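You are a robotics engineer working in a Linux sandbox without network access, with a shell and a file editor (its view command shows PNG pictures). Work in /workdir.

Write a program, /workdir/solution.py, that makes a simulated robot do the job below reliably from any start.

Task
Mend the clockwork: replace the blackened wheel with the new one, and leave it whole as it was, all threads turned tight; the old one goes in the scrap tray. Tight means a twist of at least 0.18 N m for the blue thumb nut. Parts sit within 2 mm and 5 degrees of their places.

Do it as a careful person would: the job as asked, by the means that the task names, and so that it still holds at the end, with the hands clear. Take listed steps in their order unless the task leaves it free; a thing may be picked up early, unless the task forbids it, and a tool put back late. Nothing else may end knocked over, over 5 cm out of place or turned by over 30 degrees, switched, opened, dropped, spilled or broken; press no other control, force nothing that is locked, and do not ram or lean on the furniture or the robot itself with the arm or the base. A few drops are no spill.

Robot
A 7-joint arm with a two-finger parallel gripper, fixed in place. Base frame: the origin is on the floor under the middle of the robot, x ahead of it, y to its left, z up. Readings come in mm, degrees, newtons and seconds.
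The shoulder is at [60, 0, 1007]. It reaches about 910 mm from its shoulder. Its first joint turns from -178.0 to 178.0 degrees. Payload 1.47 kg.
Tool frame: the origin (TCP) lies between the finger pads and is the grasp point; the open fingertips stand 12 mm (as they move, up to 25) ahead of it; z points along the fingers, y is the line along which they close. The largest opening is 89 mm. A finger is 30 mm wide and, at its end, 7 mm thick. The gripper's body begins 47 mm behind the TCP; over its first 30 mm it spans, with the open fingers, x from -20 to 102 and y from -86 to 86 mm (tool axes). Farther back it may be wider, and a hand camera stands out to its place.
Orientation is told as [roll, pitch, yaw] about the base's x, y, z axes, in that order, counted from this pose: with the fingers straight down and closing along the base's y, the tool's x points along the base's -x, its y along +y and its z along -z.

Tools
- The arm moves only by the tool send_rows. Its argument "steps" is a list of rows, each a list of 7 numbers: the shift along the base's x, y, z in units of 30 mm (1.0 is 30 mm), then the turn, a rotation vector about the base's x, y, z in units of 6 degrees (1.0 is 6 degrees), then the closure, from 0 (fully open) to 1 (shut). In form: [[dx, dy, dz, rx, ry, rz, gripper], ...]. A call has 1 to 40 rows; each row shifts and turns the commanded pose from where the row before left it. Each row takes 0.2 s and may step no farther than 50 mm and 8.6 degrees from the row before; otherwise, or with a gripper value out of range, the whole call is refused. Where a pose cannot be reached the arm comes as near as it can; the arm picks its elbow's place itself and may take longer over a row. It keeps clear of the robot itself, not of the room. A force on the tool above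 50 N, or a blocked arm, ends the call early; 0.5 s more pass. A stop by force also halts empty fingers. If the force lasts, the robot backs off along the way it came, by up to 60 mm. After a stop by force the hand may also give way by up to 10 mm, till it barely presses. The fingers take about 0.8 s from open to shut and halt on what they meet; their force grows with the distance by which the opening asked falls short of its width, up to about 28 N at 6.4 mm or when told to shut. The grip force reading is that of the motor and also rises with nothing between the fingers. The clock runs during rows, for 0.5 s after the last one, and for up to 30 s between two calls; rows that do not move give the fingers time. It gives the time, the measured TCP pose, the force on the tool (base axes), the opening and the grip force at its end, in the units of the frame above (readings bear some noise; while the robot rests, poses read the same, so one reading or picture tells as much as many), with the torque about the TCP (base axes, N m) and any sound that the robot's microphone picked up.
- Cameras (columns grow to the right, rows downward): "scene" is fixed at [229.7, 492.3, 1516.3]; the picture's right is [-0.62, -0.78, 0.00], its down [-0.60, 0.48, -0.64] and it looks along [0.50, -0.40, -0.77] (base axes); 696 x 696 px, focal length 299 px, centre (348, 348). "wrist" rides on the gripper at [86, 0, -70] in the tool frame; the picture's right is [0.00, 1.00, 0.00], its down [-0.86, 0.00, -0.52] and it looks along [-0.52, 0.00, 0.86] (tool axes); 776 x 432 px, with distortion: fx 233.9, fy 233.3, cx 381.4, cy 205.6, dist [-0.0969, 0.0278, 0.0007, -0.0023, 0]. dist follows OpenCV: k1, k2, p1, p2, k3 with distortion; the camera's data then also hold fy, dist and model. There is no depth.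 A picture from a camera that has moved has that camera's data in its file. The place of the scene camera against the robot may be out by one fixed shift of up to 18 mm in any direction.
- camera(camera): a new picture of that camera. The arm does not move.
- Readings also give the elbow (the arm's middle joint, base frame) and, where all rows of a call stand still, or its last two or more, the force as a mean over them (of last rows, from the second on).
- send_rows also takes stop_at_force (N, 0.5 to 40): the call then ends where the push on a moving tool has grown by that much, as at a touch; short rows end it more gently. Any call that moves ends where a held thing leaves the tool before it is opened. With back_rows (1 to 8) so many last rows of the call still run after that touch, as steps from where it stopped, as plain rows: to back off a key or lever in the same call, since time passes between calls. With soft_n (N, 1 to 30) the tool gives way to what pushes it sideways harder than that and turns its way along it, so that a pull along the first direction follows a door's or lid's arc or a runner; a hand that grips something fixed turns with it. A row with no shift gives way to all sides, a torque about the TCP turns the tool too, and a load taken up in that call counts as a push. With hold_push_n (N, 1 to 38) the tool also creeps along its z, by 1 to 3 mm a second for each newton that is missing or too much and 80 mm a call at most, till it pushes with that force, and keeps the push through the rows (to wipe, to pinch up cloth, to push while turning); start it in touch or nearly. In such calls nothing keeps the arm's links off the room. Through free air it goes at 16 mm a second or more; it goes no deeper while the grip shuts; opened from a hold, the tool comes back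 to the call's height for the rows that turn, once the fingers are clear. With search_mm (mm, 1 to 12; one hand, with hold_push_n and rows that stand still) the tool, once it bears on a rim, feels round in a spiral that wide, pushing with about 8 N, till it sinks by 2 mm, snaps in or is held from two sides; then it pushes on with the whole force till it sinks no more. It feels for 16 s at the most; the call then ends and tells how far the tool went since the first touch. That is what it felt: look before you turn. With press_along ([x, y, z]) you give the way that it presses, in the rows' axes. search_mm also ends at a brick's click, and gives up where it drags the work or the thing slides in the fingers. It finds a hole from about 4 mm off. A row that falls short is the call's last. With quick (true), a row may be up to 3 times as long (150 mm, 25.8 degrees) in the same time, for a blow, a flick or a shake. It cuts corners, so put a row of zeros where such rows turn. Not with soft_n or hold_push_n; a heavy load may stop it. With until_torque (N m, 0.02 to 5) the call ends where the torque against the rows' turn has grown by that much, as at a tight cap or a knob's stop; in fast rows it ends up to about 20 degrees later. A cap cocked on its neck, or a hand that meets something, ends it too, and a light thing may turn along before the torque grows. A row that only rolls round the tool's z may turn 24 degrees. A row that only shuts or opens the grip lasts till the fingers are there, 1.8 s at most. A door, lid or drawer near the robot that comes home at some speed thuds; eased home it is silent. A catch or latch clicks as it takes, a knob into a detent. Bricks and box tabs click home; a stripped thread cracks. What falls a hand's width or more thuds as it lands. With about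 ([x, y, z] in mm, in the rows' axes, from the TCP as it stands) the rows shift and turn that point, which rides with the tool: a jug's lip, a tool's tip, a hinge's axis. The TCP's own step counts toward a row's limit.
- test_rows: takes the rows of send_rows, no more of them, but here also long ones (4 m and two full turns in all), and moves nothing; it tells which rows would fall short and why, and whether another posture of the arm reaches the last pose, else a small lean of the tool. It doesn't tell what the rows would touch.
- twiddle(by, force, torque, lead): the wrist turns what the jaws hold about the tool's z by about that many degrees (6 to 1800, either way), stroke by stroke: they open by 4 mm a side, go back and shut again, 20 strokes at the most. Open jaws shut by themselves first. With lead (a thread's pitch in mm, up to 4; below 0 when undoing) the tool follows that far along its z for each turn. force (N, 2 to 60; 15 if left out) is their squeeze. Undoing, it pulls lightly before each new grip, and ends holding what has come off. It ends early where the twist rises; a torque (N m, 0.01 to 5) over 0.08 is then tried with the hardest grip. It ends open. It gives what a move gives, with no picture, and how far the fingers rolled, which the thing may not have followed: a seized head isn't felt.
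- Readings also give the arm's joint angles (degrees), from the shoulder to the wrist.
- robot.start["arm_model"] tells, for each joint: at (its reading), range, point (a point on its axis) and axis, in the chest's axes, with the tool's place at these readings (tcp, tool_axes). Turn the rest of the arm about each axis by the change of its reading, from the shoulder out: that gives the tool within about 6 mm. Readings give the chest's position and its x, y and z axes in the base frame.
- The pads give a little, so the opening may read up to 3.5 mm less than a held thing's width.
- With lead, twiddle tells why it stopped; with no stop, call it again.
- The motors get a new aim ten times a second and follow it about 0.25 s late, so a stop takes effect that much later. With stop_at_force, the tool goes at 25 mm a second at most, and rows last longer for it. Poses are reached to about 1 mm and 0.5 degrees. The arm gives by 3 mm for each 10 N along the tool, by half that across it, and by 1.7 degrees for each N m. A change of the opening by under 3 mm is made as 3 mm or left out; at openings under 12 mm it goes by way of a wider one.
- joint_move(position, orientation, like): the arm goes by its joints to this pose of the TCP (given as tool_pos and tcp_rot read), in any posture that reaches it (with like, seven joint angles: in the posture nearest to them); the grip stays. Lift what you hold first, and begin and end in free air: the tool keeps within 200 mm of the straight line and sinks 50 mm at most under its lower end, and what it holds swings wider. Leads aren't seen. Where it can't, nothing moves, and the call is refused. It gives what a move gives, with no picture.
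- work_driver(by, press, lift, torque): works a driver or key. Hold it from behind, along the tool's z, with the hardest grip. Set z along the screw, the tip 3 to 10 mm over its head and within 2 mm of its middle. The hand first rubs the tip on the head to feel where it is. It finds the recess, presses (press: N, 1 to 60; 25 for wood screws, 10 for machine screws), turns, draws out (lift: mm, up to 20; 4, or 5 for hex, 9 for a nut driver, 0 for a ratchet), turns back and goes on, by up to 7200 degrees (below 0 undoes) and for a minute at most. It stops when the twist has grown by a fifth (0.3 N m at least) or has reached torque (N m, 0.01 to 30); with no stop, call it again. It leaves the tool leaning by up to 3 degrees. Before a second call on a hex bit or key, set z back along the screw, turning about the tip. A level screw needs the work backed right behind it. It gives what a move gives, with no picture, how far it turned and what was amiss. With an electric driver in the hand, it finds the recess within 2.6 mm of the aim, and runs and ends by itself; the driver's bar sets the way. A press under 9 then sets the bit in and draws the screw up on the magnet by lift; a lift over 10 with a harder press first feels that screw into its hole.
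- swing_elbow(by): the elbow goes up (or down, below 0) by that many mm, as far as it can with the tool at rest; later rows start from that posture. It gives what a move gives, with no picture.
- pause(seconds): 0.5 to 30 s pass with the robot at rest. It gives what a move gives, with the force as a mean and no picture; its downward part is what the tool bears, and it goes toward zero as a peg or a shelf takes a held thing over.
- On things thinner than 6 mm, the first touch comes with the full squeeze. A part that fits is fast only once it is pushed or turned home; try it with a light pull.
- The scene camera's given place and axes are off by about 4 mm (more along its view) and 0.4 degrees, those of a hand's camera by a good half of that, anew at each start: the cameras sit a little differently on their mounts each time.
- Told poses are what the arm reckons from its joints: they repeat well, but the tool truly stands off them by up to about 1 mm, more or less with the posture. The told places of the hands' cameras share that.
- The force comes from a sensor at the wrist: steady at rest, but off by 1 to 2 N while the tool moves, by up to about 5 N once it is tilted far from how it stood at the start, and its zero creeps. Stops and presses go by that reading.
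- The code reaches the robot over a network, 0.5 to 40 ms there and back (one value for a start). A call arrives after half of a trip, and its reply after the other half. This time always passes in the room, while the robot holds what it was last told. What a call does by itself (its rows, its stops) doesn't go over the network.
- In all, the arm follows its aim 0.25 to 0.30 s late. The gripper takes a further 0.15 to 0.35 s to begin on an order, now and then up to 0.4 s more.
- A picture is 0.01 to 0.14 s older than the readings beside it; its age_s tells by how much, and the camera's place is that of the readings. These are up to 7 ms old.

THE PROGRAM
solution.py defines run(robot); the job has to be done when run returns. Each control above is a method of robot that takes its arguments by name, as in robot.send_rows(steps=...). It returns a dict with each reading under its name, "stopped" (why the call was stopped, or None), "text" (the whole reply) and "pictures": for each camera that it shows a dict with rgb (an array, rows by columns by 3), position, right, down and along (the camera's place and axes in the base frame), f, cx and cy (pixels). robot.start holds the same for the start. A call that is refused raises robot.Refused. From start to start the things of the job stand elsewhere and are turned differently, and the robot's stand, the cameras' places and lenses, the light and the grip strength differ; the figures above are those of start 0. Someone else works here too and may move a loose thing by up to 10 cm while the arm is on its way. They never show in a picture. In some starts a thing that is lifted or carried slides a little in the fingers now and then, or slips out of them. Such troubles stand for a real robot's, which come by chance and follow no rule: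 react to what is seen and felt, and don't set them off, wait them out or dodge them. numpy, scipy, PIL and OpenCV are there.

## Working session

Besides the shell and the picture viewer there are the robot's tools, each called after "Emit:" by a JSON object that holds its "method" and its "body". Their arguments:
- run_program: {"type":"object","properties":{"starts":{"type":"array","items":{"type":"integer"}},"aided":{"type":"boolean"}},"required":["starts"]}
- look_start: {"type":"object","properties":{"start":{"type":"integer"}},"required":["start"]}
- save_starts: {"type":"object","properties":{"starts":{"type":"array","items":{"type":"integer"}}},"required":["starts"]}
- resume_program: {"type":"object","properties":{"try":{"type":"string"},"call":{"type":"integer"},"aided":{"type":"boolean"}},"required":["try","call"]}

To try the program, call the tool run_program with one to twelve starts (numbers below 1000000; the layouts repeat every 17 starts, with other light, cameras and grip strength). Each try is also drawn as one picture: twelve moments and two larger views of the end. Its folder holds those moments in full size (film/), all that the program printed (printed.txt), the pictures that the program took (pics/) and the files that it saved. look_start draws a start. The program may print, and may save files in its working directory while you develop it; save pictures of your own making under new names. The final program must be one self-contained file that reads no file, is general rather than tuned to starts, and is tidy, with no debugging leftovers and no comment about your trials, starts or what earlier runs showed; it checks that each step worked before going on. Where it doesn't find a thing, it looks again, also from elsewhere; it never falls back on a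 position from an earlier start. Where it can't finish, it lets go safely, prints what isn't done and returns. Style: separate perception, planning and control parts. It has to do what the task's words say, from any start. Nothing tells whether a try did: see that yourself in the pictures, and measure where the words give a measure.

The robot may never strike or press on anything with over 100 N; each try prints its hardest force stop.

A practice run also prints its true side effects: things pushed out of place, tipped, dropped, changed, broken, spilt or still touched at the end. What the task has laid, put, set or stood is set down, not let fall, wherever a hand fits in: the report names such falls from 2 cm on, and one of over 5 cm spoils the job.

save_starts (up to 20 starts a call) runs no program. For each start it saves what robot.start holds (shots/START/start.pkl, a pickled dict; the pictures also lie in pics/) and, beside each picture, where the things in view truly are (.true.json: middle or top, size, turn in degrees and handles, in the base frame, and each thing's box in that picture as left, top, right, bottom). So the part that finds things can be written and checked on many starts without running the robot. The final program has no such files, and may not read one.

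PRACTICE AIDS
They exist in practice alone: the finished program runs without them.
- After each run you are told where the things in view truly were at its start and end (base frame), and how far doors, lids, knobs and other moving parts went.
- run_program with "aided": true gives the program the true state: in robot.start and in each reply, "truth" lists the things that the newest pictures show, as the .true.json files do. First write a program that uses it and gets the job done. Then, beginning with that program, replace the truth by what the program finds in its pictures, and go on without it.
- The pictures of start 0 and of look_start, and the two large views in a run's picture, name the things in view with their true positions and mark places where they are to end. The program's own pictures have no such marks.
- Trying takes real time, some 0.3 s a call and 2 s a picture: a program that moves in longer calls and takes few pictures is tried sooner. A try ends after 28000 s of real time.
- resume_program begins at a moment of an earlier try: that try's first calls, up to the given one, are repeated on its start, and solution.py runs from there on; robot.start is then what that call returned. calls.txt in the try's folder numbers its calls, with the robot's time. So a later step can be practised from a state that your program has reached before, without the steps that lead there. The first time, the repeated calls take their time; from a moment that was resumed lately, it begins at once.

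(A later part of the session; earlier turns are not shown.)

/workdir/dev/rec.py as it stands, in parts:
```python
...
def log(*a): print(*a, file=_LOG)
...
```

Emit:
{"method": "run_program", "body": {"starts": [200,201,202,203,204,205,206,207,208,209,210,211], "aided": true}}

```text
start 200: the program ran to its end; ended at 1953 s after 1100 calls; force stops 0; side effects: none; picture: runs/020_start200/film.png
truly, at the start (base frame, mm): clockwork plate middle [735.0, 62.0, 817.0], turned -25.0 degrees; new wheel middle [562.0, 129.0, 795.0], turned 139.0 degrees; copper third wheel middle [722.0, 35.0, 821.0], turned -25.0 degrees; silver escape wheel middle [751.0, 21.0, 821.0], turned -25.0 degrees; brass bridge middle [722.0, 35.0, 841.0], turned -25.0 degrees; blue thumb nut middle [657.0, 65.0, 851.0], turned -25.0 degrees; blue thumb nut middle [788.0, 5.0, 851.0], turned -25.0 degrees; blackened wheel middle [693.0, 48.0, 821.0], turned -25.0 degrees; clock scrap top [410.0, 304.0, 784.0], turned -45.0 degrees
truly, at the end (base frame, mm): clockwork plate middle [734.0, 62.0, 817.0], turned -24.0 degrees; new wheel middle [692.0, 48.0, 821.0], turned 170.0 degrees; copper third wheel middle [722.0, 35.0, 821.0], turned -160.0 degrees; silver escape wheel middle [751.0, 21.0, 821.0], turned -115.0 degrees; brass bridge middle [722.0, 34.0, 841.0], turned -24.0 degrees; blue thumb nut middle [656.0, 64.0, 851.0], turned -149.0 degrees; blue thumb nut middle [787.0, 4.0, 851.0], turned -59.0 degrees; blackened wheel middle [409.0, 303.0, 799.0], turned -29.0 degrees; clock scrap top [409.0, 303.0, 784.0], turned -46.0 degrees; scrap tray middle [409.0, 303.0, 791.0], turned -46.0 degrees; flux remover pad middle [400.0, 470.0, 795.0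], turned -45.0 degrees; wheel stand middle [470.0, 202.0, 791.0], turned -135.0 degrees; suspect relay middle [619.0, 435.0, 790.0], turned -55.0 degrees; relay middle [633.0, 364.0, 790.0], turned -30.0 degrees; faulty circuit board middle [516.0, 544.0, 790.0], turned -45.0 degrees; silicone mat middle [516.0, 544.0, 782.0], turned -45.0 degrees
truly, parts that move: parts meter test key slides from 0 (shut) to 3 (open) mm: -0 at the start, -0 to -0 on the way, -0 at the end; battery charger power switch slides from 0 (shut) to 12 (open) mm: 0 at the start, 0 to 0 on the way, 0 at the end; battery tester test key slides from 0 (shut) to 3 (open) mm: -0 at the start, -0 to -0 on the way, -0 at the end; repair bench left top drawer slides from 0 (shut) to 384 (open) mm: 0 at the start, 0 to 0 on the way, 0 at the end
Setback: the first thumb nut slipped out of the fingers (DEV).
Setback: the silver wheel slipped out of the fingers (DEV).
Setback: the copper wheel slipped out of the fingers (DEV).
Setback: the blackened wheel slipped out of the fingers (DEV).
Setback: the copper wheel slipped out of the fingers (DEV).
Setback: the first thumb nut slipped out of the fingers (DEV).
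The first thumb nut took a twist of 0.36 N m.
Setback: the second thumb nut is not where it was.
Setback: the second thumb nut slipped out of the fingers (DEV).
The second thumb nut took a twist of 0.34 N m.
The clockwork is mended, and the blackened wheel lies in the scrap tray.

start 201: the program ran to its end; ended at 2002 s after 1067 calls; force stops 0; side effects: none; picture: runs/020_start201/film.png
truly, at the start (base frame, mm): clockwork plate middle [723.0, 154.0, 817.0], turned -94.0 degrees; new wheel middle [593.0, 350.0, 795.0], turned 165.0 degrees; copper third wheel middle [693.0, 156.0, 821.0], turned -94.0 degrees; silver escape wheel middle [690.0, 124.0, 821.0], turned -94.0 degrees; brass bridge middle [693.0, 156.0, 841.0], turned -94.0 degrees; blue thumb nut middle [698.0, 228.0, 851.0], turned -94.0 degrees; blue thumb nut middle [687.0, 84.0, 851.0], turned -94.0 degrees; blackened wheel middle [695.0, 188.0, 821.0], turned -94.0 degrees; clock scrap top [445.0, 410.0, 784.0], turned -45.0 degrees
truly, at the end (base frame, mm): clockwork plate middle [723.0, 154.0, 817.0], turned -94.0 degrees; new wheel middle [695.0, 188.0, 821.0], turned 118.0 degrees; copper third wheel middle [693.0, 156.0, 821.0], turned 134.0 degrees; silver escape wheel middle [690.0, 125.0, 821.0], turned 177.0 degrees; brass bridge middle [694.0, 157.0, 841.0], turned -94.0 degrees; blue thumb nut middle [698.0, 228.0, 851.0], turned -83.0 degrees; blue thumb nut middle [688.0, 84.0, 851.0], turned -92.0 degrees; blackened wheel middle [446.0, 411.0, 799.0], turned 4.0 degrees; clock scrap top [445.0, 410.0, 784.0], turned -45.0 degrees; scrap tray middle [445.0, 410.0, 791.0], turned -45.0 degrees; wheel stand middle [504.0, 307.0, 791.0],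 turned -136.0 degrees; flux remover pad middle [435.0, 576.0, 795.0], turned -45.0 degrees; sponge middle [279.0, 562.0, 796.0], turned -25.0 degrees; relay middle [668.0, 470.0, 790.0], turned -30.0 degrees; suspect relay middle [654.0, 541.0, 790.0], turned -55.0 degrees; solder reel middle [392.0, 690.0, 794.0], turned -45.0 degrees
truly, parts that move: battery tester test key slides from 0 (shut) to 3 (open) mm: -0 at the start, -0 to -0 on the way, -0 at the end; parts meter test key slides from 0 (shut) to 3 (open) mm: -0 at the start, -0 to -0 on the way, -0 at the end
Setback: the first thumb nut slipped out of the fingers.
Setback: the second thumb nut slipped out of the fingers (DEV).
Setback: the bridge slipped out of the fingers (DEV).
Setback: the silver wheel slipped out of the fingers (DEV).
Setback: the copper wheel slipped out of the fingers (DEV).
Setback: the blackened wheel slipped out of the fingers (DEV).
Setback: the copper wheel slipped out of the fingers (DEV).
Setback: the spot for the copper wheel is not clear.
Setback: the silver wheel slipped out of the fingers (DEV).
The first thumb nut took a twist of 0.35 N m.
The second thumb nut took a twist of 0.32 N m.
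The clockwork is mended, and the blackened wheel lies in the scrap tray.

start 202: the program ran to its end; ended at 1968 s after 1092 calls; force stops 0; side effects: none; picture: runs/020_start202/film.png
truly, at the start (base frame, mm): clockwork plate middle [698.0, 78.0, 817.0], turned -18.0 degrees; new wheel middle [634.0, 272.0, 795.0], turned -67.0 degrees; copper third wheel middle [688.0, 50.0, 821.0], turned -18.0 degrees; silver escape wheel middle [719.0, 39.0, 821.0], turned -18.0 degrees; brass bridge middle [688.0, 50.0, 841.0], turned -18.0 degrees; blue thumb nut middle [620.0, 72.0, 851.0], turned -18.0 degrees; blue thumb nut middle [757.0, 27.0, 851.0], turned -18.0 degrees; blackened wheel middle [658.0, 60.0, 821.0], turned -18.0 degrees; clock scrap top [481.0, 304.0, 784.0], turned -45.0 degrees; wheel stand middle [541.0, 202.0, 791.0], turned -135.0 degrees
truly, at the end (base frame, mm): clockwork plate middle [700.0, 79.0, 817.0], turned -21.0 degrees; new wheel middle [660.0, 63.0, 821.0], turned -49.0 degrees; copper third wheel middle [689.0, 51.0, 821.0], turned -20.0 degrees; silver escape wheel middle [719.0, 39.0, 821.0], turned 52.0 degrees; brass bridge middle [688.0, 51.0, 841.0], turned -22.0 degrees; blue thumb nut middle [622.0, 78.0, 851.0], turned -119.0 degrees; blue thumb nut middle [756.0, 25.0, 851.0], turned -52.0 degrees; blackened wheel middle [482.0, 306.0, 799.0], turned -31.0 degrees; clock scrap top [481.0, 304.0, 784.0], turned -45.0 degrees; scrap tray middle [481.0, 304.0, 791.0], turned -45.0 degrees; flux remover pad middle [470.0, 470.0, 795.0], turned -45.0 degrees; wheel stand middle [541.0, 202.0, 791.0], turned -135.0 degrees; sponge middle [315.0, 456.0, 796.0], turned -25.0 degrees; relay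 middle [704.0, 364.0, 790.0], turned -30.0 degrees; suspect relay middle [689.0, 435.0, 790.0], turned -55.0 degrees; faulty circuit board middle [587.0, 545.0, 790.0], turned -45.0 degrees
truly, parts that move: parts meter test key slides from 0 (shut) to 3 (open) mm: -0 at the start, -0 to -0 on the way, -0 at the end; battery tester test key slides from 0 (shut) to 3 (open) mm: -0 at the start, -0 to -0 on the way, -0 at the end; repair bench left top drawer slides from 0 (shut) to 384 (open) mm: 0 at the start, 0 to 0 on the way, 0 at the end
Setback: the second thumb nut slipped out of the fingers (DEV).
Setback: the bridge slipped out of the fingers (DEV).
Setback: the silver wheel slipped out of the fingers (DEV).
Setback: the silver wheel slipped out of the fingers (DEV).
Setback: the bridge slipped out of the fingers (DEV).
Setback: the first thumb nut slipped out of the fingers (DEV).
Setback: the spot for the first thumb nut is not clear.
The first thumb nut took a twist of 0.35 N m.
Setback: the second thumb nut slipped out of the fingers (DEV).
Setback: the fingers missed the second thumb nut.
Setback: the fingers did not get down to the second thumb nut.
Setback: the fingers did not get down to the second thumb nut.
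The second thumb nut took a twist of 0.34 N m.
The clockwork is mended, and the blackened wheel lies in the scrap tray.

start 203: the program ran to its end; ended at 2312 s after 1245 calls; force stops 0; side effects: none; picture: runs/020_start203/film.png
truly, at the start (base frame, mm): clockwork plate middle [737.0, 178.0, 817.0], turned -14.0 degrees; new wheel middle [595.0, 394.0, 795.0], turned 20.0 degrees; copper third wheel middle [730.0, 149.0, 821.0], turned -14.0 degrees; silver escape wheel middle [761.0, 141.0, 821.0], turned -14.0 degrees; brass bridge middle [730.0, 149.0, 841.0], turned -14.0 degrees; blue thumb nut middle [660.0, 167.0, 851.0], turned -14.0 degrees; blue thumb nut middle [799.0, 131.0, 851.0], turned -14.0 degrees; blackened wheel middle [699.0, 157.0, 821.0], turned -14.0 degrees; clock scrap top [445.0, 410.0, 784.0], turned -45.0 degrees; wheel stand middle [506.0, 308.0, 791.0], turned -135.0 degrees
truly, at the end (base frame, mm): clockwork plate middle [735.0, 179.0, 817.0], turned -14.0 degrees; new wheel middle [696.0, 158.0, 821.0], turned 46.0 degrees; copper third wheel middle [727.0, 150.0, 821.0], turned -59.0 degrees; silver escape wheel middle [758.0, 142.0, 821.0], turned -148.0 degrees; brass bridge middle [727.0, 150.0, 841.0], turned -14.0 degrees; blue thumb nut middle [658.0, 167.0, 851.0], turned -48.0 degrees; blue thumb nut middle [798.0, 133.0, 851.0], turned -34.0 degrees; blackened wheel middle [446.0, 412.0, 799.0], turned -29.0 degrees; clock scrap top [445.0, 410.0, 784.0], turned -45.0 degrees; scrap tray middle [445.0, 410.0, 791.0], turned -45.0 degrees; wheel stand middle [506.0, 308.0, 791.0], turned -135.0 degrees; flux remover pad middle [435.0, 576.0, 795.0], turned -45.0 degrees;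 sponge middle [279.0, 562.0, 796.0], turned -25.0 degrees; relay middle [668.0, 470.0, 790.0], turned -30.0 degrees; suspect relay middle [654.0, 541.0, 790.0], turned -55.0 degrees; solder reel middle [392.0, 690.0, 794.0], turned -45.0 degrees
truly, parts that move: parts meter test key slides from 0 (shut) to 3 (open) mm: -0 at the start, -0 to -0 on the way, -0 at the end; battery tester test key slides from 0 (shut) to 3 (open) mm: -0 at the start, -0 to -0 on the way, -0 at the end; battery charger power switch slides from 0 (shut) to 12 (open) mm: 0 at the start, 0 to 0 on the way, 0 at the end; repair bench left top drawer slides from 0 (shut) to 384 (open) mm: 0 at the start, 0 to 0 on the way, 0 at the end
Setback: the first thumb nut slipped out of the fingers (DEV).
Setback: the second thumb nut slipped out of the fingers (DEV).
Setback: the fingers did not get down to the second thumb nut.
Setback: the bridge slipped out of the fingers (DEV).
Setback: the silver wheel slipped out of the fingers (DEV).
Setback: the spot for the silver wheel is not clear.
Setback: the copper wheel slipped out of the fingers (DEV).
Setback: the copper wheel slipped out of the fingers (DEV).
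Setback: the silver wheel slipped out of the fingers (DEV).
The first thumb nut took a twist of 0.32 N m.
Setback: the second thumb nut slipped out of the fingers (DEV).
Setback: the spot for the second thumb nut is not clear.
The second thumb nut took a twist of 0.38 N m.
The clockwork is mended, and the blackened wheel lies in the scrap tray.

start 204: the program ran to its end; ended at 1952 s after 1116 calls; force stops 0; side effects: none; picture: runs/020_start204/film.png
truly, at the start (base frame, mm): clockwork plate middle [636.0, 194.0, 817.0], turned -51.0 degrees; new wheel middle [541.0, 354.0, 795.0], turned 154.0 degrees; copper third wheel middle [612.0, 175.0, 821.0], turned -51.0 degrees; silver escape wheel middle [633.0, 150.0, 821.0], turned -51.0 degrees; brass bridge middle [612.0, 175.0, 841.0], turned -51.0 degrees; blue thumb nut middle [567.0, 231.0, 851.0], turned -51.0 degrees; blue thumb nut middle [658.0, 119.0, 851.0], turned -51.0 degrees; blackened wheel middle [592.0, 200.0, 821.0], turned -51.0 degrees; clock scrap top [375.0, 410.0, 784.0], turned -45.0 degrees; wheel stand middle [435.0, 308.0, 791.0], turned -135.0 degrees
truly, at the end (base frame, mm): clockwork plate middle [638.0, 193.0, 817.0], turned -50.0 degrees; new wheel middle [594.0, 199.0, 821.0], turned -145.0 degrees; copper third wheel middle [615.0, 174.0, 821.0], turned -139.0 degrees; silver escape wheel middle [635.0, 150.0, 821.0], turned 50.0 degrees; brass bridge middle [615.0, 175.0, 841.0], turned -51.0 degrees; blue thumb nut middle [569.0, 230.0, 851.0], turned -144.0 degrees; blue thumb nut middle [660.0, 119.0, 851.0], turned 77.0 degrees; blackened wheel middle [376.0, 410.0, 799.0], turned -43.0 degrees; clock scrap top [375.0, 410.0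, 784.0], turned -45.0 degrees; scrap tray middle [375.0, 410.0, 791.0], turned -45.0 degrees; flux remover pad middle [364.0, 576.0, 795.0], turned -45.0 degrees; wheel stand middle [435.0, 308.0, 791.0], turned -135.0 degrees; sponge middle [208.0, 562.0, 796.0], turned -25.0 degrees; relay middle [597.0, 470.0, 790.0], turned -30.0 degrees; suspect relay middle [583.0, 541.0, 790.0], turned -55.0 degrees; faulty circuit board middle [481.0, 651.0, 790.0], turned -45.0 degrees
truly, parts that move: parts meter test key slides from 0 (shut) to 3 (open) mm: -0 at the start, -0 to -0 on the way, -0 at the end; battery tester test key slides from 0 (shut) to 3 (open) mm: -0 at the start, -0 to -0 on the way, -0 at the end; battery charger power switch slides from 0 (shut) to 12 (open) mm: 0 at the start, 0 to 0 on the way, 0 at the end; repair bench left top drawer slides from 0 (shut) to 384 (open) mm: 0 at the start, 0 to 0 on the way, 0 at the end
Setback: the first thumb nut slipped out of the fingers (DEV).
Setback: the silver wheel slipped out of the fingers (DEV).
Setback: the blackened wheel slipped out of the fingers (DEV).
Setback: the new wheel slipped out of the fingers (DEV).
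Setback: the copper wheel slipped out of the fingers (DEV).
Setback: the silver wheel is not where it was.
The first thumb nut took a twist of 0.37 N m.
Setback: the second thumb nut slipped out of the fingers (DEV).
The second thumb nut took a twist of 0.37 N m.
The clockwork is mended, and the blackened wheel lies in the scrap tray.

start 205: the program ran to its end; ended at 2333 s after 1180 calls; force stops 0; side effects: none; picture: runs/020_start205/film.png
truly, at the start (base frame, mm): clockwork plate middle [673.0, 173.0, 817.0], turned -9.0 degrees; new wheel middle [498.0, 222.0, 795.0], turned 27.0 degrees; copper third wheel middle [669.0, 144.0, 821.0], turned -9.0 degrees; silver escape wheel middle [700.0, 139.0, 821.0], turned -9.0 degrees; brass bridge middle [669.0, 144.0, 841.0], turned -9.0 degrees; blue thumb nut middle [597.0, 155.0, 851.0], turned -9.0 degrees; blue thumb nut middle [740.0, 133.0, 851.0], turned -9.0 degrees; blackened wheel middle [637.0, 149.0, 821.0], turned -9.0 degrees; clock scrap top [375.0, 410.0, 784.0], turned -45.0 degrees; wheel stand middle [435.0, 308.0, 791.0], turned -135.0 degrees; scrap tray middle [375.0, 410.0, 791.0], turned -45.0 degrees
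truly, at the end (base frame, mm): clockwork plate middle [669.0, 169.0, 817.0], turned -9.0 degrees; new wheel middle [633.0, 144.0, 821.0], turned 72.0 degrees; copper third wheel middle [665.0, 139.0, 821.0], turned -100.0 degrees; silver escape wheel middle [696.0, 135.0, 821.0], turned -5.0 degrees; brass bridge middle [665.0, 139.0, 841.0], turned -9.0 degrees; blue thumb nut middle [594.0, 150.0, 851.0], turned -15.0 degrees; blue thumb nut middle [736.0, 129.0, 851.0], turned -25.0 degrees; blackened wheel middle [380.0, 418.0, 799.0], turned 59.0 degrees; clock scrap top [375.0, 410.0, 784.0], turned -45.0 degrees; scrap tray middle [375.0, 410.0, 791.0], turned -45.0 degrees; flux remover pad middle [364.0, 576.0, 795.0], turned -45.0 degrees; wheel stand middle [435.0, 308.0, 791.0], turned -135.0 degrees; sponge middle [208.0, 562.0, 796.0], turned -25.0 degrees; relay middle [597.0, 470.0, 790.0], turned -30.0 degrees; suspect relay middle [583.0, 541.0, 790.0], turned -55.0 degrees; faulty circuit board middle [481.0, 651.0, 790.0], turned -45.0 degrees
truly, parts that move: parts meter test key slides from 0 (shut) to 3 (open) mm: -0 at the start, -0 to -0 on the way, -0 at the end; battery tester test key slides from 0 (shut) to 3 (open) mm: -0 at the start, -0 to -0 on the way, -0 at the end; battery charger power switch slides from 0 (shut) to 12 (open) mm: 0 at the start, 0 to 0 on the way, 0 at the end; repair bench left top drawer slides from 0 (shut) to 384 (open) mm: 0 at the start, 0 to 0 on the way, 0 at the end
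Setback: the bridge slipped out of the fingers (DEV).
Setback: the copper wheel slipped out of the fingers (DEV).
Setback: the copper wheel is not where it was.
Setback: the copper wheel is not where it was.
Setback: the copper wheel is not where it was.
Setback: the blackened wheel slipped out of the fingers (DEV).
Setback: the clockwork has moved.
Setback: the silver wheel slipped out of the fingers (DEV).
Setback: the bridge is not where it was.
Setback: the bridge is not where it was.
Setback: the bridge is not where it was.
Setback: the bridge is not where it was.
Setback: the bridge is not where it was.
Setback: the bridge is not where it was.
Setback: the bridge slipped out of the fingers (DEV).
The first thumb nut took a twist of 0.30 N m.
The second thumb nut took a twist of 0.34 N m.
The clockwork is mended, and the blackened wheel lies in the scrap tray.

start 206: the program ran to its end; ended at 2250 s after 1234 calls; force stops 0; side effects: none; picture: runs/020_start206/film.png
truly, at the start (base frame, mm): clockwork plate middle [757.0, 102.0, 817.0], turned -26.0 degrees; new wheel middle [573.0, 186.0, 805.0], turned 180.0 degrees; copper third wheel middle [743.0, 75.0, 821.0], turned -26.0 degrees; silver escape wheel middle [772.0, 61.0, 821.0], turned -26.0 degrees; brass bridge middle [743.0, 75.0, 841.0], turned -26.0 degrees; blue thumb nut middle [679.0, 107.0, 851.0], turned -26.0 degrees; blue thumb nut middle [808.0, 43.0, 851.0], turned -26.0 degrees; blackened wheel middle [715.0, 89.0, 821.0], turned -26.0 degrees; clock scrap top [516.0, 340.0, 784.0], turned -45.0 degrees; sponge middle [350.0, 492.0, 796.0], turned -25.0 degrees; scrap tray middle [516.0, 340.0, 791.0], turned -45.0 degrees; flux remover pad middle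 [505.0, 506.0, 795.0], turned -45.0 degrees; solder reel middle [463.0, 619.0, 794.0], turned -45.0 degrees; wheel stand middle [570.0, 213.0, 791.0], turned -143.0 degrees
truly, at the end (base frame, mm): clockwork plate middle [757.0, 103.0, 817.0], turned -26.0 degrees; new wheel middle [714.0, 90.0, 821.0], turned -115.0 degrees; copper third wheel middle [744.0, 76.0, 821.0], turned -160.0 degrees; silver escape wheel middle [772.0, 62.0, 821.0], turned 120.0 degrees; brass bridge middle [743.0, 76.0, 841.0], turned -26.0 degrees; blue thumb nut middle [679.0, 108.0, 851.0], turned 50.0 degrees; blue thumb nut middle [808.0, 45.0, 851.0], turned -44.0 degrees; blackened wheel middle [517.0, 343.0, 799.0], turned 73.0 degrees; clock scrap top [517.0, 343.0, 784.0], turned -44.0 degrees; scrap tray middle [517.0, 343.0, 791.0], turned -44.0 degrees; flux remover pad middle [505.0, 506.0, 795.0], turned -45.0 degrees; wheel stand middle [570.0, 214.0, 791.0], turned -144.0 degrees; sponge middle [350.0, 492.0, 796.0], turned -25.0 degrees; relay middle [739.0, 400.0, 790.0], turned -30.0 degrees; solder reel middle [463.0, 619.0, 794.0], turned -45.0 degrees; suspect relay middle [725.0, 470.0, 790.0], turned -55.0 degrees
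truly, parts that move: battery tester test key slides from 0 (shut) to 3 (open) mm: -0 at the start, -0 to -0 on the way, -0 at the end; parts meter test key slides from 0 (shut) to 3 (open) mm: -0 at the start, -0 to -0 on the way, -0 at the end; repair bench left top drawer slides from 0 (shut) to 384 (open) mm: 0 at the start, 0 to 0 on the way, 0 at the end
Setback: the first thumb nut slipped out of the fingers (DEV).
Setback: the silver wheel slipped out of the fingers (DEV).
Setback: the silver wheel slipped out of the fingers.
Setback: the copper wheel slipped out of the fingers (DEV).
Setback: the blackened wheel slipped out of the fingers (DEV).
Setback: the new wheel is not where it was.
Setback: the copper wheel slipped out of the fingers (DEV).
Setback: the silver wheel slipped out of the fingers (DEV).
Setback: the bridge is not where it was.
Setback: the bridge slipped out of the fingers (DEV).
Setback: the fingers missed the first thumb nut.
Setback: the first thumb nut slipped out of the fingers (DEV).
The first thumb nut took a twist of 0.35 N m.
The second thumb nut took a twist of 0.39 N m.
The clockwork is mended, and the blackened wheel lies in the scrap tray.

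start 207: the program ran to its end; ended at 2364 s after 1363 calls; force stops 0; side effects: none; picture: runs/020_start207/film.png
truly, at the start (base frame, mm): clockwork plate middle [602.0, 26.0, 817.0], turned -13.0 degrees; new wheel middle [523.0, 254.0, 795.0], turned -180.0 degrees; copper third wheel middle [595.0, -4.0, 821.0], turned -13.0 degrees; silver escape wheel middle [626.0, -11.0, 821.0], turned -13.0 degrees; brass bridge middle [595.0, -4.0, 841.0], turned -13.0 degrees; blue thumb nut middle [525.0, 13.0, 851.0], turned -13.0 degrees; blue thumb nut middle [665.0, -20.0, 851.0], turned -13.0 degrees; blackened wheel middle [564.0, 4.0, 821.0], turned -13.0 degrees; clock scrap top [339.0, 304.0, 784.0], turned -45.0 degrees; wheel stand middle [399.0, 202.0, 791.0], turned -135.0 degrees; scrap tray middle [339.0, 304.0, 791.0], turned -45.0 degrees; small motor middle [633.0, 265.0, 798.0], turned -45.0 degrees; relay middle [562.0, 364.0, 790.0], turned -30.0 degrees; capacitor middle [612.0, 329.0, 795.0], turned -45.0 degrees; flux remover pad middle [329.0, 470.0, 795.0], turned -45.0 degrees
truly, at the end (base frame, mm): clockwork plate middle [602.0, 26.0, 817.0], turned -13.0 degrees; new wheel middle [564.0, 4.0, 821.0], turned -144.0 degrees; copper third wheel middle [595.0, -3.0, 821.0], turned 66.0 degrees; silver escape wheel middle [626.0, -10.0, 821.0], turned -11.0 degrees; brass bridge middle [595.0, -4.0, 841.0], turned -13.0 degrees; blue thumb nut middle [525.0, 13.0, 851.0], turned -105.0 degrees; blue thumb nut middle [665.0, -19.0, 851.0], turned 84.0 degrees; blackened wheel middle [340.0, 303.0, 799.0], turned -30.0 degrees; clock scrap top [340.0, 304.0, 784.0], turned -45.0 degrees; flux remover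 pad middle [329.0, 470.0, 795.0], turned -45.0 degrees; scrap tray middle [340.0, 304.0, 791.0], turned -45.0 degrees; suspect relay middle [548.0, 435.0, 790.0], turned -55.0 degrees; faulty circuit board middle [445.0, 545.0, 790.0], turned -45.0 degrees; silicone mat middle [445.0, 545.0, 782.0], turned -45.0 degrees; relay middle [562.0, 364.0, 790.0], turned -30.0 degrees; solder reel middle [286.0, 583.0, 794.0], turned -45.0 degrees
truly, parts that move: battery tester test key slides from 0 (shut) to 3 (open) mm: -0 at the start, -0 to -0 on the way, -0 at the end; parts meter test key slides from 0 (shut) to 3 (open) mm: -0 at the start, -0 to -0 on the way, -0 at the end; battery charger power switch slides from 0 (shut) to 12 (open) mm: 0 at the start, 0 to 0 on the way, 0 at the end; uv box start key slides from 0 (shut) to 3 (open) mm: -0 at the start, -0 to -0 on the way, -0 at the end
Setback: the first thumb nut slipped out of the fingers (DEV).
Setback: the second thumb nut slipped out of the fingers (DEV).
Setback: the bridge slipped out of the fingers (DEV).
Setback: the new wheel slipped out of the fingers (DEV).
Setback: the copper wheel slipped out of the fingers (DEV).
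Setback: the spot for the copper wheel is not clear.
Setback: the first thumb nut slipped out of the fingers (DEV).
Setback: the spot for the first thumb nut is not clear.
Setback: the first thumb nut will not stand up.
The first thumb nut took a twist of 0.32 N m.
Setback: the second thumb nut slipped out of the fingers (DEV).
Setback: something is in the hand's way.
Setback: the fingers did not get down to the second thumb nut.
Setback: something is in the hand's way.
Setback: the fingers did not get down to the second thumb nut.
The second thumb nut took a twist of 0.32 N m.
The clockwork is mended, and the blackened wheel lies in the scrap tray.

start 208: the program ran to its end; ended at 1536 s after 889 calls; force stops 0; side effects: none; picture: runs/020_start208/film.png
truly, at the start (base frame, mm): clockwork plate middle [590.0, 141.0, 817.0], turned -26.0 degrees; new wheel middle [482.0, 262.0, 795.0], turned 131.0 degrees; copper third wheel middle [577.0, 114.0, 821.0], turned -26.0 degrees; silver escape wheel middle [606.0, 100.0, 821.0], turned -26.0 degrees; brass bridge middle [577.0, 114.0, 841.0], turned -26.0 degrees; blue thumb nut middle [512.0, 145.0, 851.0], turned -26.0 degrees; blue thumb nut middle [642.0, 83.0, 851.0], turned -26.0 degrees; blackened wheel middle [548.0, 128.0, 821.0], turned -26.0 degrees; clock scrap top [339.0, 375.0, 784.0], turned -45.0 degrees
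truly, at the end (base frame, mm): clockwork plate middle [587.0, 139.0, 817.0], turned -26.0 degrees; new wheel middle [546.0, 126.0, 821.0], turned 134.0 degrees; copper third wheel middle [574.0, 112.0, 821.0], turned -37.0 degrees; silver escape wheel middle [603.0, 98.0, 821.0], turned -3.0 degrees; brass bridge middle [575.0, 112.0, 841.0], turned -26.0 degrees; blue thumb nut middle [510.0, 144.0, 851.0], turned -60.0 degrees; blue thumb nut middle [639.0, 81.0, 851.0], turned -23.0 degrees; blackened wheel middle [341.0, 376.0, 799.0], turned -15.0 degrees; clock scrap top [339.0, 375.0, 784.0], turned -45.0 degrees; flux remover pad middle [329.0, 541.0, 795.0], turned -45.0 degrees; scrap tray middle [339.0, 375.0, 791.0], turned -45.0 degrees; wheel stand middle [400.0, 272.0, 791.0], turned -135.0 degrees; suspect relay middle [548.0, 506.0, 790.0], turned -55.0 degrees; relay middle [562.0, 435.0, 790.0], turned -30.0 degrees; faulty circuit board middle [445.0, 615.0, 790.0], turned -45.0 degrees; silicone mat middle [445.0, 615.0, 782.0], turned -45.0 degrees
truly, parts that move: battery tester test key slides from 0 (shut) to 3 (open) mm: -0 at the start, -0 to -0 on the way, -0 at the end; parts meter test key slides from 0 (shut) to 3 (open) mm: -0 at the start, -0 to -0 on the way, -0 at the end; battery charger power switch slides from 0 (shut) to 12 (open) mm: 0 at the start, 0 to 0 on the way, 0 at the end; repair bench left top drawer slides from 0 (shut) to 384 (open) mm: 0 at the start, 0 to 0 on the way, 0 at the end
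Setback: the first thumb nut slipped out of the fingers (DEV).
Setback: the copper wheel slipped out of the fingers (DEV).
Setback: the copper wheel is not where it was.
Setback: the bridge slipped out of the fingers (DEV).
The first thumb nut took a twist of 0.39 N m.
Setback: the second thumb nut slipped out of the fingers (DEV).
Setback: the fingers did not get down to the second thumb nut.
Setback: the fingers did not get down to the second thumb nut.
Setback: the fingers did not get down to the second thumb nut.
The second thumb nut took a twist of 0.31 N m.
The clockwork is mended, and the blackened wheel lies in the scrap tray.

start 209: the program ran to its end; ended at 2023 s after 1124 calls; force stops 0; side effects: none; picture: runs/020_start209/film.png
truly, at the start (base frame, mm): clockwork plate middle [758.0, 122.0, 817.0], turned -51.0 degrees; new wheel middle [617.0, 94.0, 795.0], turned 125.0 degrees; copper third wheel middle [735.0, 103.0, 821.0], turned -51.0 degrees; silver escape wheel middle [755.0, 78.0, 821.0], turned -51.0 degrees; brass bridge middle [735.0, 103.0, 841.0], turned -51.0 degrees; blue thumb nut middle [690.0, 159.0, 851.0], turned -51.0 degrees; blue thumb nut middle [781.0, 47.0, 851.0], turned -51.0 degrees; blackened wheel middle [715.0, 128.0, 821.0], turned -51.0 degrees; clock scrap top [481.0, 304.0, 784.0], turned -45.0 degrees; wheel stand middle [541.0, 202.0, 791.0], turned -135.0 degrees; scrap tray middle [481.0, 304.0, 791.0], turned -45.0 degrees; sponge middle [315.0, 456.0, 796.0], turned -25.0 degrees
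truly, at the end (base frame, mm): clockwork plate middle [760.0, 119.0, 817.0], turned -51.0 degrees; new wheel middle [717.0, 125.0, 821.0], turned 8.0 degrees; copper third wheel middle [736.0, 100.0, 821.0], turned -76.0 degrees; silver escape wheel middle [756.0, 75.0, 821.0], turned 42.0 degrees; brass bridge middle [737.0, 100.0, 841.0], turned -52.0 degrees; blue thumb nut middle [692.0, 157.0, 851.0], turned 105.0 degrees; blue thumb nut middle [781.0, 44.0, 851.0], turned -89.0 degrees; blackened wheel middle [480.0, 304.0, 799.0], turned 103.0 degrees; clock scrap top [481.0, 304.0, 784.0], turned -45.0 degrees; scrap tray middle [481.0, 304.0, 791.0], turned -45.0 degrees; flux remover pad middle [470.0, 470.0, 795.0], turned -45.0 degrees; wheel stand middle [541.0, 201.0, 791.0], turned -135.0 degrees; sponge middle [315.0, 456.0, 796.0], turned -25.0 degrees; relay middle [704.0, 364.0, 790.0], turned -30.0 degrees; suspect relay middle [689.0, 435.0, 790.0], turned -55.0 degrees; faulty circuit board middle [587.0, 545.0, 790.0], turned -45.0 degrees
truly, parts that move: parts meter test key slides from 0 (shut) to 3 (open) mm: -0 at the start, -0 to -0 on the way, -0 at the end; battery tester test key slides from 0 (shut) to 3 (open) mm: -0 at the start, -0 to -0 on the way, -0 at the end; repair bench left top drawer slides from 0 (shut) to 384 (open) mm: 0 at the start, 0 to 0 on the way, 0 at the end
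Setback: the clockwork did not slide all the way.
Setback: the first thumb nut slipped out of the fingers (DEV).
Setback: the second thumb nut slipped out of the fingers (DEV).
Setback: the bridge slipped out of the fingers (DEV).
Setback: the silver wheel slipped out of the fingers (DEV).
Setback: the copper wheel slipped out of the fingers (DEV).
Setback: the blackened wheel slipped out of the fingers (DEV).
Setback: the new wheel slipped out of the fingers (DEV).
Setback: the copper wheel slipped out of the fingers (DEV).
Setback: the silver wheel is not where it was.
Setback: the first thumb nut slipped out of the fingers (DEV).
The first thumb nut took a twist of 0.36 N m.
Setback: the second thumb nut slipped out of the fingers (DEV).
The second thumb nut took a twist of 0.43 N m.
The clockwork is mended, and the blackened wheel lies in the scrap tray.

start 210: the program ran to its end; ended at 3387 s after 1342 calls; force stops 0; side effects: none; picture: runs/020_start210/film.png
truly, at the start (base frame, mm): clockwork plate middle [629.0, 172.0, 817.0], turned -94.0 degrees; new wheel middle [518.0, 304.0, 795.0], turned 33.0 degrees; copper third wheel middle [599.0, 175.0, 821.0], turned -94.0 degrees; silver escape wheel middle [596.0, 143.0, 821.0], turned -94.0 degrees; brass bridge middle [599.0, 175.0, 841.0], turned -94.0 degrees; blue thumb nut middle [604.0, 246.0, 851.0], turned -94.0 degrees; blue thumb nut middle [593.0, 103.0, 851.0], turned -94.0 degrees; blackened wheel middle [601.0, 206.0, 821.0], turned -94.0 degrees; clock scrap top [375.0, 410.0, 784.0], turned -45.0 degrees
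truly, at the end (base frame, mm): clockwork plate middle [629.0, 172.0, 817.0], turned -94.0 degrees; new wheel middle [601.0, 207.0, 821.0], turned -49.0 degrees; copper third wheel middle [599.0, 175.0, 821.0], turned -93.0 degrees; silver escape wheel middle [596.0, 143.0, 821.0], turned 137.0 degrees; brass bridge middle [619.0, 276.0, 810.0], turned -96.0 degrees; blue thumb nut middle [581.0, 307.0, 792.0], turned -45.0 degrees; blue thumb nut middle [587.0, 405.0, 786.0], turned -113.0 degrees; blackened wheel middle [375.0, 411.0, 799.0], turned -170.0 degrees; clock scrap top [375.0, 410.0, 784.0], turned -45.0 degrees; clockwork leaflet middle [919.0, -104.0, 913.0], turned -38.0 degrees; double-a battery middle [799.0, 276.0, 787.0], turned -45.0 degrees; double-a battery middle [834.0, 240.0, 787.0], turned -45.0 degrees; wheel stand middle [435.0, 308.0, 791.0], turned -135.0 degrees; double-a battery middle [763.0, 311.0, 787.0], turned -45.0 degrees; small motor middle [668.0, 371.0, 798.0], turned -45.0 degrees
truly, parts that move: battery tester test key slides from 0 (shut) to 3 (open) mm: -0 at the start, -0 to -0 on the way, -0 at the end; parts meter test key slides from 0 (shut) to 3 (open) mm: -0 at the start, -0 to -0 on the way, -0 at the end; battery charger power switch slides from 0 (shut) to 12 (open) mm: 0 at the start, 0 to 0 on the way, 0 at the end; repair bench left top drawer slides from 0 (shut) to 384 (open) mm: 0 at the start, 0 to 0 on the way, 0 at the end
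Setback: the first thumb nut slipped out of the fingers (DEV).
Setback: the silver wheel slipped out of the fingers (DEV).
Setback: the copper wheel slipped out of the fingers (DEV).
Setback: the blackened wheel slipped out of the fingers (DEV).
Setback: the new wheel slipped out of the fingers (DEV).
Setback: the new wheel does not go on.
Setback: the copper wheel slipped out of the fingers (DEV).
Setback: the silver wheel slipped out of the fingers (DEV).
Setback: the bridge slipped out of the fingers (DEV).
Setback: the bridge is not where it was.
Setback: the fingers missed the bridge.
Setback: the fingers missed the bridge.
Setback: the fingers missed the bridge.
Setback: the fingers missed the bridge.
Setback: the bridge is not where it was.
Setback: the fingers missed the bridge.
Setback: the fingers missed the bridge.
Setback: the fingers missed the bridge.
Stopped: too many setbacks. Not done: fit the bridge; fit the first thumb nut; fit the second thumb nut; leave the clockwork in its place; see that the blackened wheel lies in the scrap tray.

start 211: the program ran to its end; ended at 2253 s after 1225 calls; force stops 0; side effects: none; picture: runs/020_start211/film.png
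truly, at the start (base frame, mm): clockwork plate middle [714.0, 115.0, 817.0], turned -76.0 degrees; new wheel middle [525.0, 157.0, 795.0], turned 37.0 degrees; copper third wheel middle [684.0, 108.0, 821.0], turned -76.0 degrees; silver escape wheel middle [692.0, 77.0, 821.0], turned -76.0 degrees; brass bridge middle [684.0, 108.0, 841.0], turned -76.0 degrees; blue thumb nut middle [667.0, 178.0, 851.0], turned -76.0 degrees; blue thumb nut middle [701.0, 38.0, 851.0], turned -76.0 degrees; blackened wheel middle [677.0, 140.0, 821.0], turned -76.0 degrees; clock scrap top [445.0, 339.0, 784.0], turned -45.0 degrees
truly, at the end (base frame, mm): clockwork plate middle [715.0, 116.0, 817.0], turned -78.0 degrees; new wheel middle [679.0, 140.0, 821.0], turned -18.0 degrees; copper third wheel middle [686.0, 109.0, 821.0], turned -32.0 degrees; silver escape wheel middle [693.0, 78.0, 821.0], turned 114.0 degrees; brass bridge middle [686.0, 109.0, 841.0], turned -78.0 degrees; blue thumb nut middle [671.0, 180.0, 851.0], turned 142.0 degrees; blue thumb nut middle [701.0, 39.0, 851.0], turned -16.0 degrees; blackened wheel middle [447.0, 340.0, 799.0], turned 75.0 degrees; clock scrap top [446.0, 340.0, 784.0], turned -45.0 degrees; scrap tray middle [446.0, 340.0, 791.0], turned -45.0 degrees; flux remover pad middle [435.0, 506.0, 795.0], turned -45.0 degrees; wheel stand middle [506.0, 237.0, 791.0], turned -135.0 degrees; sponge middle [279.0, 491.0, 796.0], turned -25.0 degrees; relay middle [668.0, 400.0, 790.0], turned -30.0 degrees; suspect relay middle [654.0, 470.0, 790.0], turned -55.0 degrees; faulty circuit board middle [551.0, 580.0, 790.0], turned -45.0 degrees
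truly, parts that move: parts meter test key slides from 0 (shut) to 3 (open) mm: -0 at the start, -0 to -0 on the way, -0 at the end; battery tester test key slides from 0 (shut) to 3 (open) mm: -0 at the start, -0 to -0 on the way, -0 at the end; repair bench left top drawer slides from 0 (shut) to 384 (open) mm: 0 at the start, 0 to 0 on the way, 0 at the end
Setback: the second thumb nut slipped out of the fingers (DEV).
Setback: the silver wheel slipped out of the fingers (DEV).
Setback: the copper wheel slipped out of the fingers (DEV).
Setback: the blackened wheel slipped out of the fingers (DEV).
Setback: the new wheel slipped out of the fingers (DEV).
Setback: the copper wheel slipped out of the fingers (DEV).
Setback: the bridge slipped out of the fingers (DEV).
Setback: the first thumb nut slipped out of the fingers (DEV).
Setback: the first thumb nut slipped out of the fingers.
Setback: the fingers missed the first thumb nut.
Setback: the fingers missed the first thumb nut.
The first thumb nut took a twist of 0.39 N m.
The second thumb nut took a twist of 0.32 N m.
The clockwork is mended, and the blackened wheel lies in the scrap tray.
```

```bash
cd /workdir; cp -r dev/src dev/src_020
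cat > dev/g.sh <<'EOF'
# g RUN START [from-pattern] : compact story of finds, grasps, setbacks
g(){ grep -n "STEP\|PRINT\|RECORD\|GRASP\|LOOK\|confirm\|right_way" /workdir/runs/$1_start$2/log.txt | cut -c1-${3:-210}; }
EOF
. dev/g.sh; g 020 210 | sed -n '/STEP install bridge/,$p' | head -70
```

```text
881:STEP install bridge
889:    confirm ['bridge'] (0.61, [621.2 331.9 780. ] y-29.8 t0.0)  ERR [ 1.2 -0.1  0. ] tilt 0 0.1s
890:   GRASP bridge  w15.8 o27.8 flaw0 yaw -30 lean 0 right -0 left 0 [621.2 331.9 806.3]
899:PRINT Setback: the bridge slipped out of the fingers (DEV).
914:   LOOK bridge [604. 207. 874.] 70 (0.17, [514.   95.4 787.9] y134.6 t90.0)
927:   LOOK bridge [604. 207. 874.] 130 (0.13, [624.9 274.5 818.5] y-95.8 t83.6)
940:   LOOK bridge [604. 207. 874.] 30 (0.16, [498.8 100.2 779.6] y134.7 t2.1)
971:   LOOK bridge [357. 240. 784.] 70 (0.29, [490.   99.3 787.9] y127.6 t90.0)
984:   LOOK bridge [493. 102. 788.] 130 (0.20, [478.5 132.3 787.9] y-50.4 t90.0)
997:   LOOK bridge [493. 102. 788.] 30 (0.21, [530.5  61.6 787.9] y-50.2 t90.0)
998:   RECORD bridge [490.   99.3 787.9] y-52.4 t90.0 mid [493.2 101.7 787.9] mounted False local [  80. -101.    8.] [([619.0, 276.0, 810.0], 90)]
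1006:    confirm ['bridge'] (0.04, [490.1  99.  787.9] y-52.8 t90.0)  ERR [-125.7 -174.5  -22.1] tilt 90 0.1s
1007:PRINT Setback: the bridge is not where it was.
1023:   LOOK bridge [493. 102. 788.] 70 (0.23, [426.  166.8 780. ] y-45.1 t0.0)
1036:   LOOK bridge [493. 102. 788.] 130 (0.31, [530.6  66.8 787.9] y-45.2 t90.0)
1049:   LOOK bridge [533.  70. 788.] 30 (0.24, [595.5  -4.2 787.9] y-44.1 t90.0)
1070:   LOOK bridge [234. 385. 794.] 70 (0.30, [337.2 263.7 787.9] y134.7 t90.0)
1081:   LOOK bridge [340. 266. 788.] 130 (0.20, [326.5 273.3 780. ] y134.4 t0.0)
1092:   LOOK bridge [340. 266. 788.] 30 (0.19, [264.7 301.6 821.3] y-56.4 t65.8)
1093:   RECORD bridge [530.6  66.8 787.9] y-45.2 t90.0 mid [533.5  69.6 787.9] mounted False local [109. -58.   8.] [([619.0, 276.0, 810.0], 90)]
1101:    confirm ['bridge'] (0.27, [531.   67.8 787.1] y-43.9 t89.1)  ERR [ -85.3 -205.4  -22.8] tilt 90 0.1s
1102:   GRASP bridge rough w7.5 o19.5 flaw0 yaw -45 lean 0 right -0 left 0 [533.7  70.6 809.5]
1108:PRINT Setback: the fingers missed the bridge.
1124:   LOOK bridge [534.  71. 787.] 70 (0.21, [458.7 135.4 780. ] y134.1 t0.0)
1137:   LOOK bridge [534.  71. 787.] 130 (0.24, [449.1 164.  787.9] y132.0 t90.0)
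1150:   LOOK bridge [534.  71. 787.] 30 (0.23, [498.3  95.3 787.9] y-40.9 t90.0)
1171:   LOOK bridge [376. 222. 784.] 70 (0.28, [509.1  87.3 787.9] y134.5 t90.0)
1184:   LOOK bridge [512.  90. 788.] 130 (0.28, [560.6  50.9 787.9] y-45.3 t90.0)
1197:   LOOK bridge [512.  90. 788.] 30 (0.22, [564.2  26.2 787.9] y-49.8 t90.0)
1208:   LOOK bridge [150. 278. 788.] 70 (0.19, [ 53.5 219.6 780. ] y-0.3 t0.0)
1219:   LOOK bridge [150. 278. 788.] 130 (0.17, [  3.3 233.9 780. ] y-0.3 t0.0)
1220:   RECORD bridge [509.1  87.3 787.9] y-45.5 t90.0 mid [511.9  90.1 787.9] mounted False local [ 90. -81.   8.] [([619.0, 276.0, 810.0], 90)]
1228:    confirm ['bridge'] (0.36, [509.8  89.1 785.4] y-44.7 t89.7)  ERR [-106.4 -184.   -24.6] tilt 90 0.1s
1229:   GRASP bridge rough w7.5 o19.5 flaw6 yaw -45 lean 0 right -0 left 0 [467.1 137.  807.7]
1234:PRINT Setback: the fingers missed the bridge.
1250:   LOOK bridge [513.  92. 785.] 70 (0.20, [647.9 -38.5 787.9] y137.8 t90.0)
1263:   LOOK bridge [513.  92. 785.] 130 (0.28, [544.3  55.6 787.9] y-45.2 t90.0)
1276:   LOOK bridge [547.  58. 788.] 30 (0.24, [507.1  88.1 787.9] y137.5 t90.0)
1287:   RECORD bridge [507.1  88.1 787.9] y-42.5 t90.0 mid [509.8  91.1 787.9] mounted False local [ 89. -83.   8.] [([619.0, 276.0, 810.0], 90)]
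1295:    confirm ['bridge'] (0.23, [507.5  88.8 787.2] y-43.1 t90.1)  ERR [-108.7 -184.3  -22.8] tilt 90 0.1s
1296:   GRASP bridge rough w7.5 o19.5 flaw6 yaw -43 lean 0 right -0 left 0 [557.   48.  809.5]
1302:PRINT Setback: the fingers missed the bridge.
1318:   LOOK bridge [510.  92. 787.] 70 (0.20, [642.  -33.4 787.9] y137.7 t90.0)
1331:   LOOK bridge [510.  92. 787.] 130 (0.27, [544.4  66.8 787.9] y-45.2 t90.0)
1344:   LOOK bridge [542.  64. 788.] 30 (0.24, [501.3  93.1 787.9] y-45.2 t90.0)
1355:   RECORD bridge [544.4  66.8 787.9] y-45.2 t90.0 mid [541.6  64.  787.9] mounted False local [114. -50.   8.] [([619.0, 276.0, 810.0], 90)]
1363:    confirm ['bridge'] (0.28, [544.6  67.  788.2] y-45.0 t90.0)  ERR [ -77.2 -211.8  -21.8] tilt 90 0.1s
1364:   GRASP bridge rough w7.5 o19.5 flaw6 yaw -45 lean 0 right -0 left 0 [587.   18.9 810.5]
1368:PRINT Setback: the fingers missed the bridge.
1384:   LOOK bridge [542.  64. 788.] 70 (0.20, [466.4 129.6 780. ] y133.1 t0.0)
1397:   LOOK bridge [542.  64. 788.] 130 (0.23, [436.3 161.1 787.9] y132.4 t90.0)
1410:   LOOK bridge [542.  64. 788.] 30 (0.24, [500.3  94.2 787.9] y-45.3 t90.0)
1431:   LOOK bridge [376. 222. 784.] 70 (0.29, [520.1  83.  787.9] y129.6 t90.0)
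1444:   LOOK bridge [517.  80. 788.] 130 (0.28, [548.6  51.1 787.9] y-45.3 t90.0)
1457:   LOOK bridge [517.  80. 788.] 30 (0.24, [ 5.895e+02 -2.000e-01  7.879e+02] y-45.0 t90.0)
1468:   LOOK bridge [168. 288. 805.] 70 (0.23, [160.1 185.9 787.9] y90.1 t90.0)
1479:   LOOK bridge [168. 288. 805.] 130 (0.17, [170.7 400.9 780. ] y133.1 t0.0)
1480:   RECORD bridge [520.1  83.  787.9] y-50.4 t90.0 mid [517.1  80.5 787.9] mounted False local [ 99. -76.   8.] [([619.0, 276.0, 810.0], 90)]
1488:    confirm ['bridge'] (0.10, [520.8  83.4 788.1] y-49.6 t90.0)  ERR [-101.3 -195.2  -21.9] tilt 90 0.1s
1489:PRINT Setback: the bridge is not where it was.
1505:   LOOK bridge [517.  80. 788.] 70 (0.20, [495.6 119.6 787.9] y134.9 t90.0)
1518:   LOOK bridge [517.  80. 788.] 130 (0.27, [549.   50.7 787.9] y-45.2 t90.0)
1531:   LOOK bridge [552.  54. 788.] 30 (0.23, [508.1  87.1 787.9] y137.6 t90.0)
1542:   RECORD bridge [549.   50.7 787.9] y-45.2 t90.0 mid [551.9  53.5 787.9] mounted False local [124. -38.   8.] [([619.0, 276.0, 810.0], 90)]
1550:    confirm ['bridge'] (0.25, [549.1  50.8 788.2] y-45.3 t90.0)  ERR [ -67.  -222.4  -21.8] tilt 90 0.1s
1551:   GRASP bridge rough w7.5 o19.5 flaw8 yaw -45 lean 0 right -0 left 0 [608.2  -3.3 810.5]
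1557:PRINT Setback: the fingers missed the bridge.
1573:   LOOK bridge [552.  54. 788.] 70 (0.21, [477.7 118.8 780. ] y133.2 t0.0)
1586:   LOOK bridge [552.  54. 788.] 130 (0.24, [578.9  22.3 787.9] y-45.2 t90.0)
1599:   LOOK bridge [552.  54. 788.] 30 (0.23, [497.6  95.1 787.9] y-44.0 t90.0)
```

```bash
cd /workdir; sed -n '899,941p' runs/020_start210/log.txt | grep "SNAP\|search\|track" | cut -c1-330; cat dev/t20.py | head -20
```

```text
#720 SNAP 100 look<views_from<look_from
#723 SNAP 101 look<views_from<look_from
#726 SNAP 102 look<views_from<look_from
    track_clock [] (0.69, [599.9 173.9 779.9] y-94.5 t0.0)  0.3s
    search ['bridge'] ((0.17, [514.   95.4 787.9] y134.6 t90.0), (0.11, [723.7 252.4 780. ] y166.8 t0.0), (0.06, [559.8 248.1 787.9] y-95.5 t90.0), (0.05, [567.3 245.3 825.4] y-53.5 t28.1), (0.05, [722.6 252.5 784.9] y167.0 t2.6), (0.04, [593.9 282.3 852.5] y-91.8 t41.9))  31.7s
#729 SNAP 103 look<views_from<look_from
#732 SNAP 104 look<views_from<look_from
#735 SNAP 105 look<views_from<look_from
    track_clock [] (0.69, [600.  174.  780.1] y-94.6 t0.0)  0.4s
    search ['bridge'] ((0.13, [624.9 274.5 818.5] y-95.8 t83.6), (0.12, [492.  117.2 787.9] y136.4 t90.0), (0.12, [490.  115.4 780. ] y137.3 t0.0), (0.11, [491.1 116.2 780. ] y134.7 t0.0), (0.10, [536.3 332.9 780. ] y173.5 t0.0), (0.10, [627.  281.1 833. ] y-96.4 t87.3))  42.8s
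#738 SNAP 106 look<views_from<look_from
#741 SNAP 107 look<views_from<look_from
#744 SNAP 108 look<views_from<look_from
    track_clock [] (0.74, [599.8 173.9 780. ] y-94.6 t0.0)  0.5s
    search ['bridge'] ((0.16, [498.8 100.2 779.6] y134.7 t2.1), (0.15, [496.6 100.1 780. ] y133.1 t0.0), (0.11, [615.2 264.  806.2] y-97.0 t46.4), (0.10, [502.9  91.3 780. ] y134.6 t0.0), (0.08, [624.1 280.4 820. ] y-96.7 t17.3), (0.06, [551.7 188.3 846. ] y-60.8 t87.7))  31.1s
exec(open('/workdir/dev/m_core.py').read())
def lv(f):
    v=pickle.load(open(f,'rb')); return loadv(f,v['mount'].copy())
ims=[]
for a in sys.argv[2:]:
    r,s,n,x,y,z,half=a.split(',')
    v=lv(f'/workdir/runs/{r}_start{s}/v{int(n):03d}.pkl'); c=np.array([x,y,z],float)
    print(n,[(t['name'][:12],t['centre'],t['tilt']) for t in v.truth if 'centre' in t and np.linalg.norm(np.array(t['centre'])-c)<70])
    ims.append(cv2.resize(overlay(v,[],c,half=int(half),sc=4),(400,400),interpolation=cv2.INTER_AREA))
mont(ims,int(sys.argv[1]))
```

```bash
cd /workdir; python dev/t20.py 3 $(for n in 100 101 102 103 104 105; do echo 020,210,$n,619,276,810,130; done) | head -2
```

```text
100 [('brass bridge', [619.0, 276.0, 810.0], 90), ('blue thumb n', [581.0, 307.0, 792.0], 90)]
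101 [('brass bridge', [619.0, 276.0, 810.0], 90), ('blue thumb n', [581.0, 307.0, 792.0], 90)]
```

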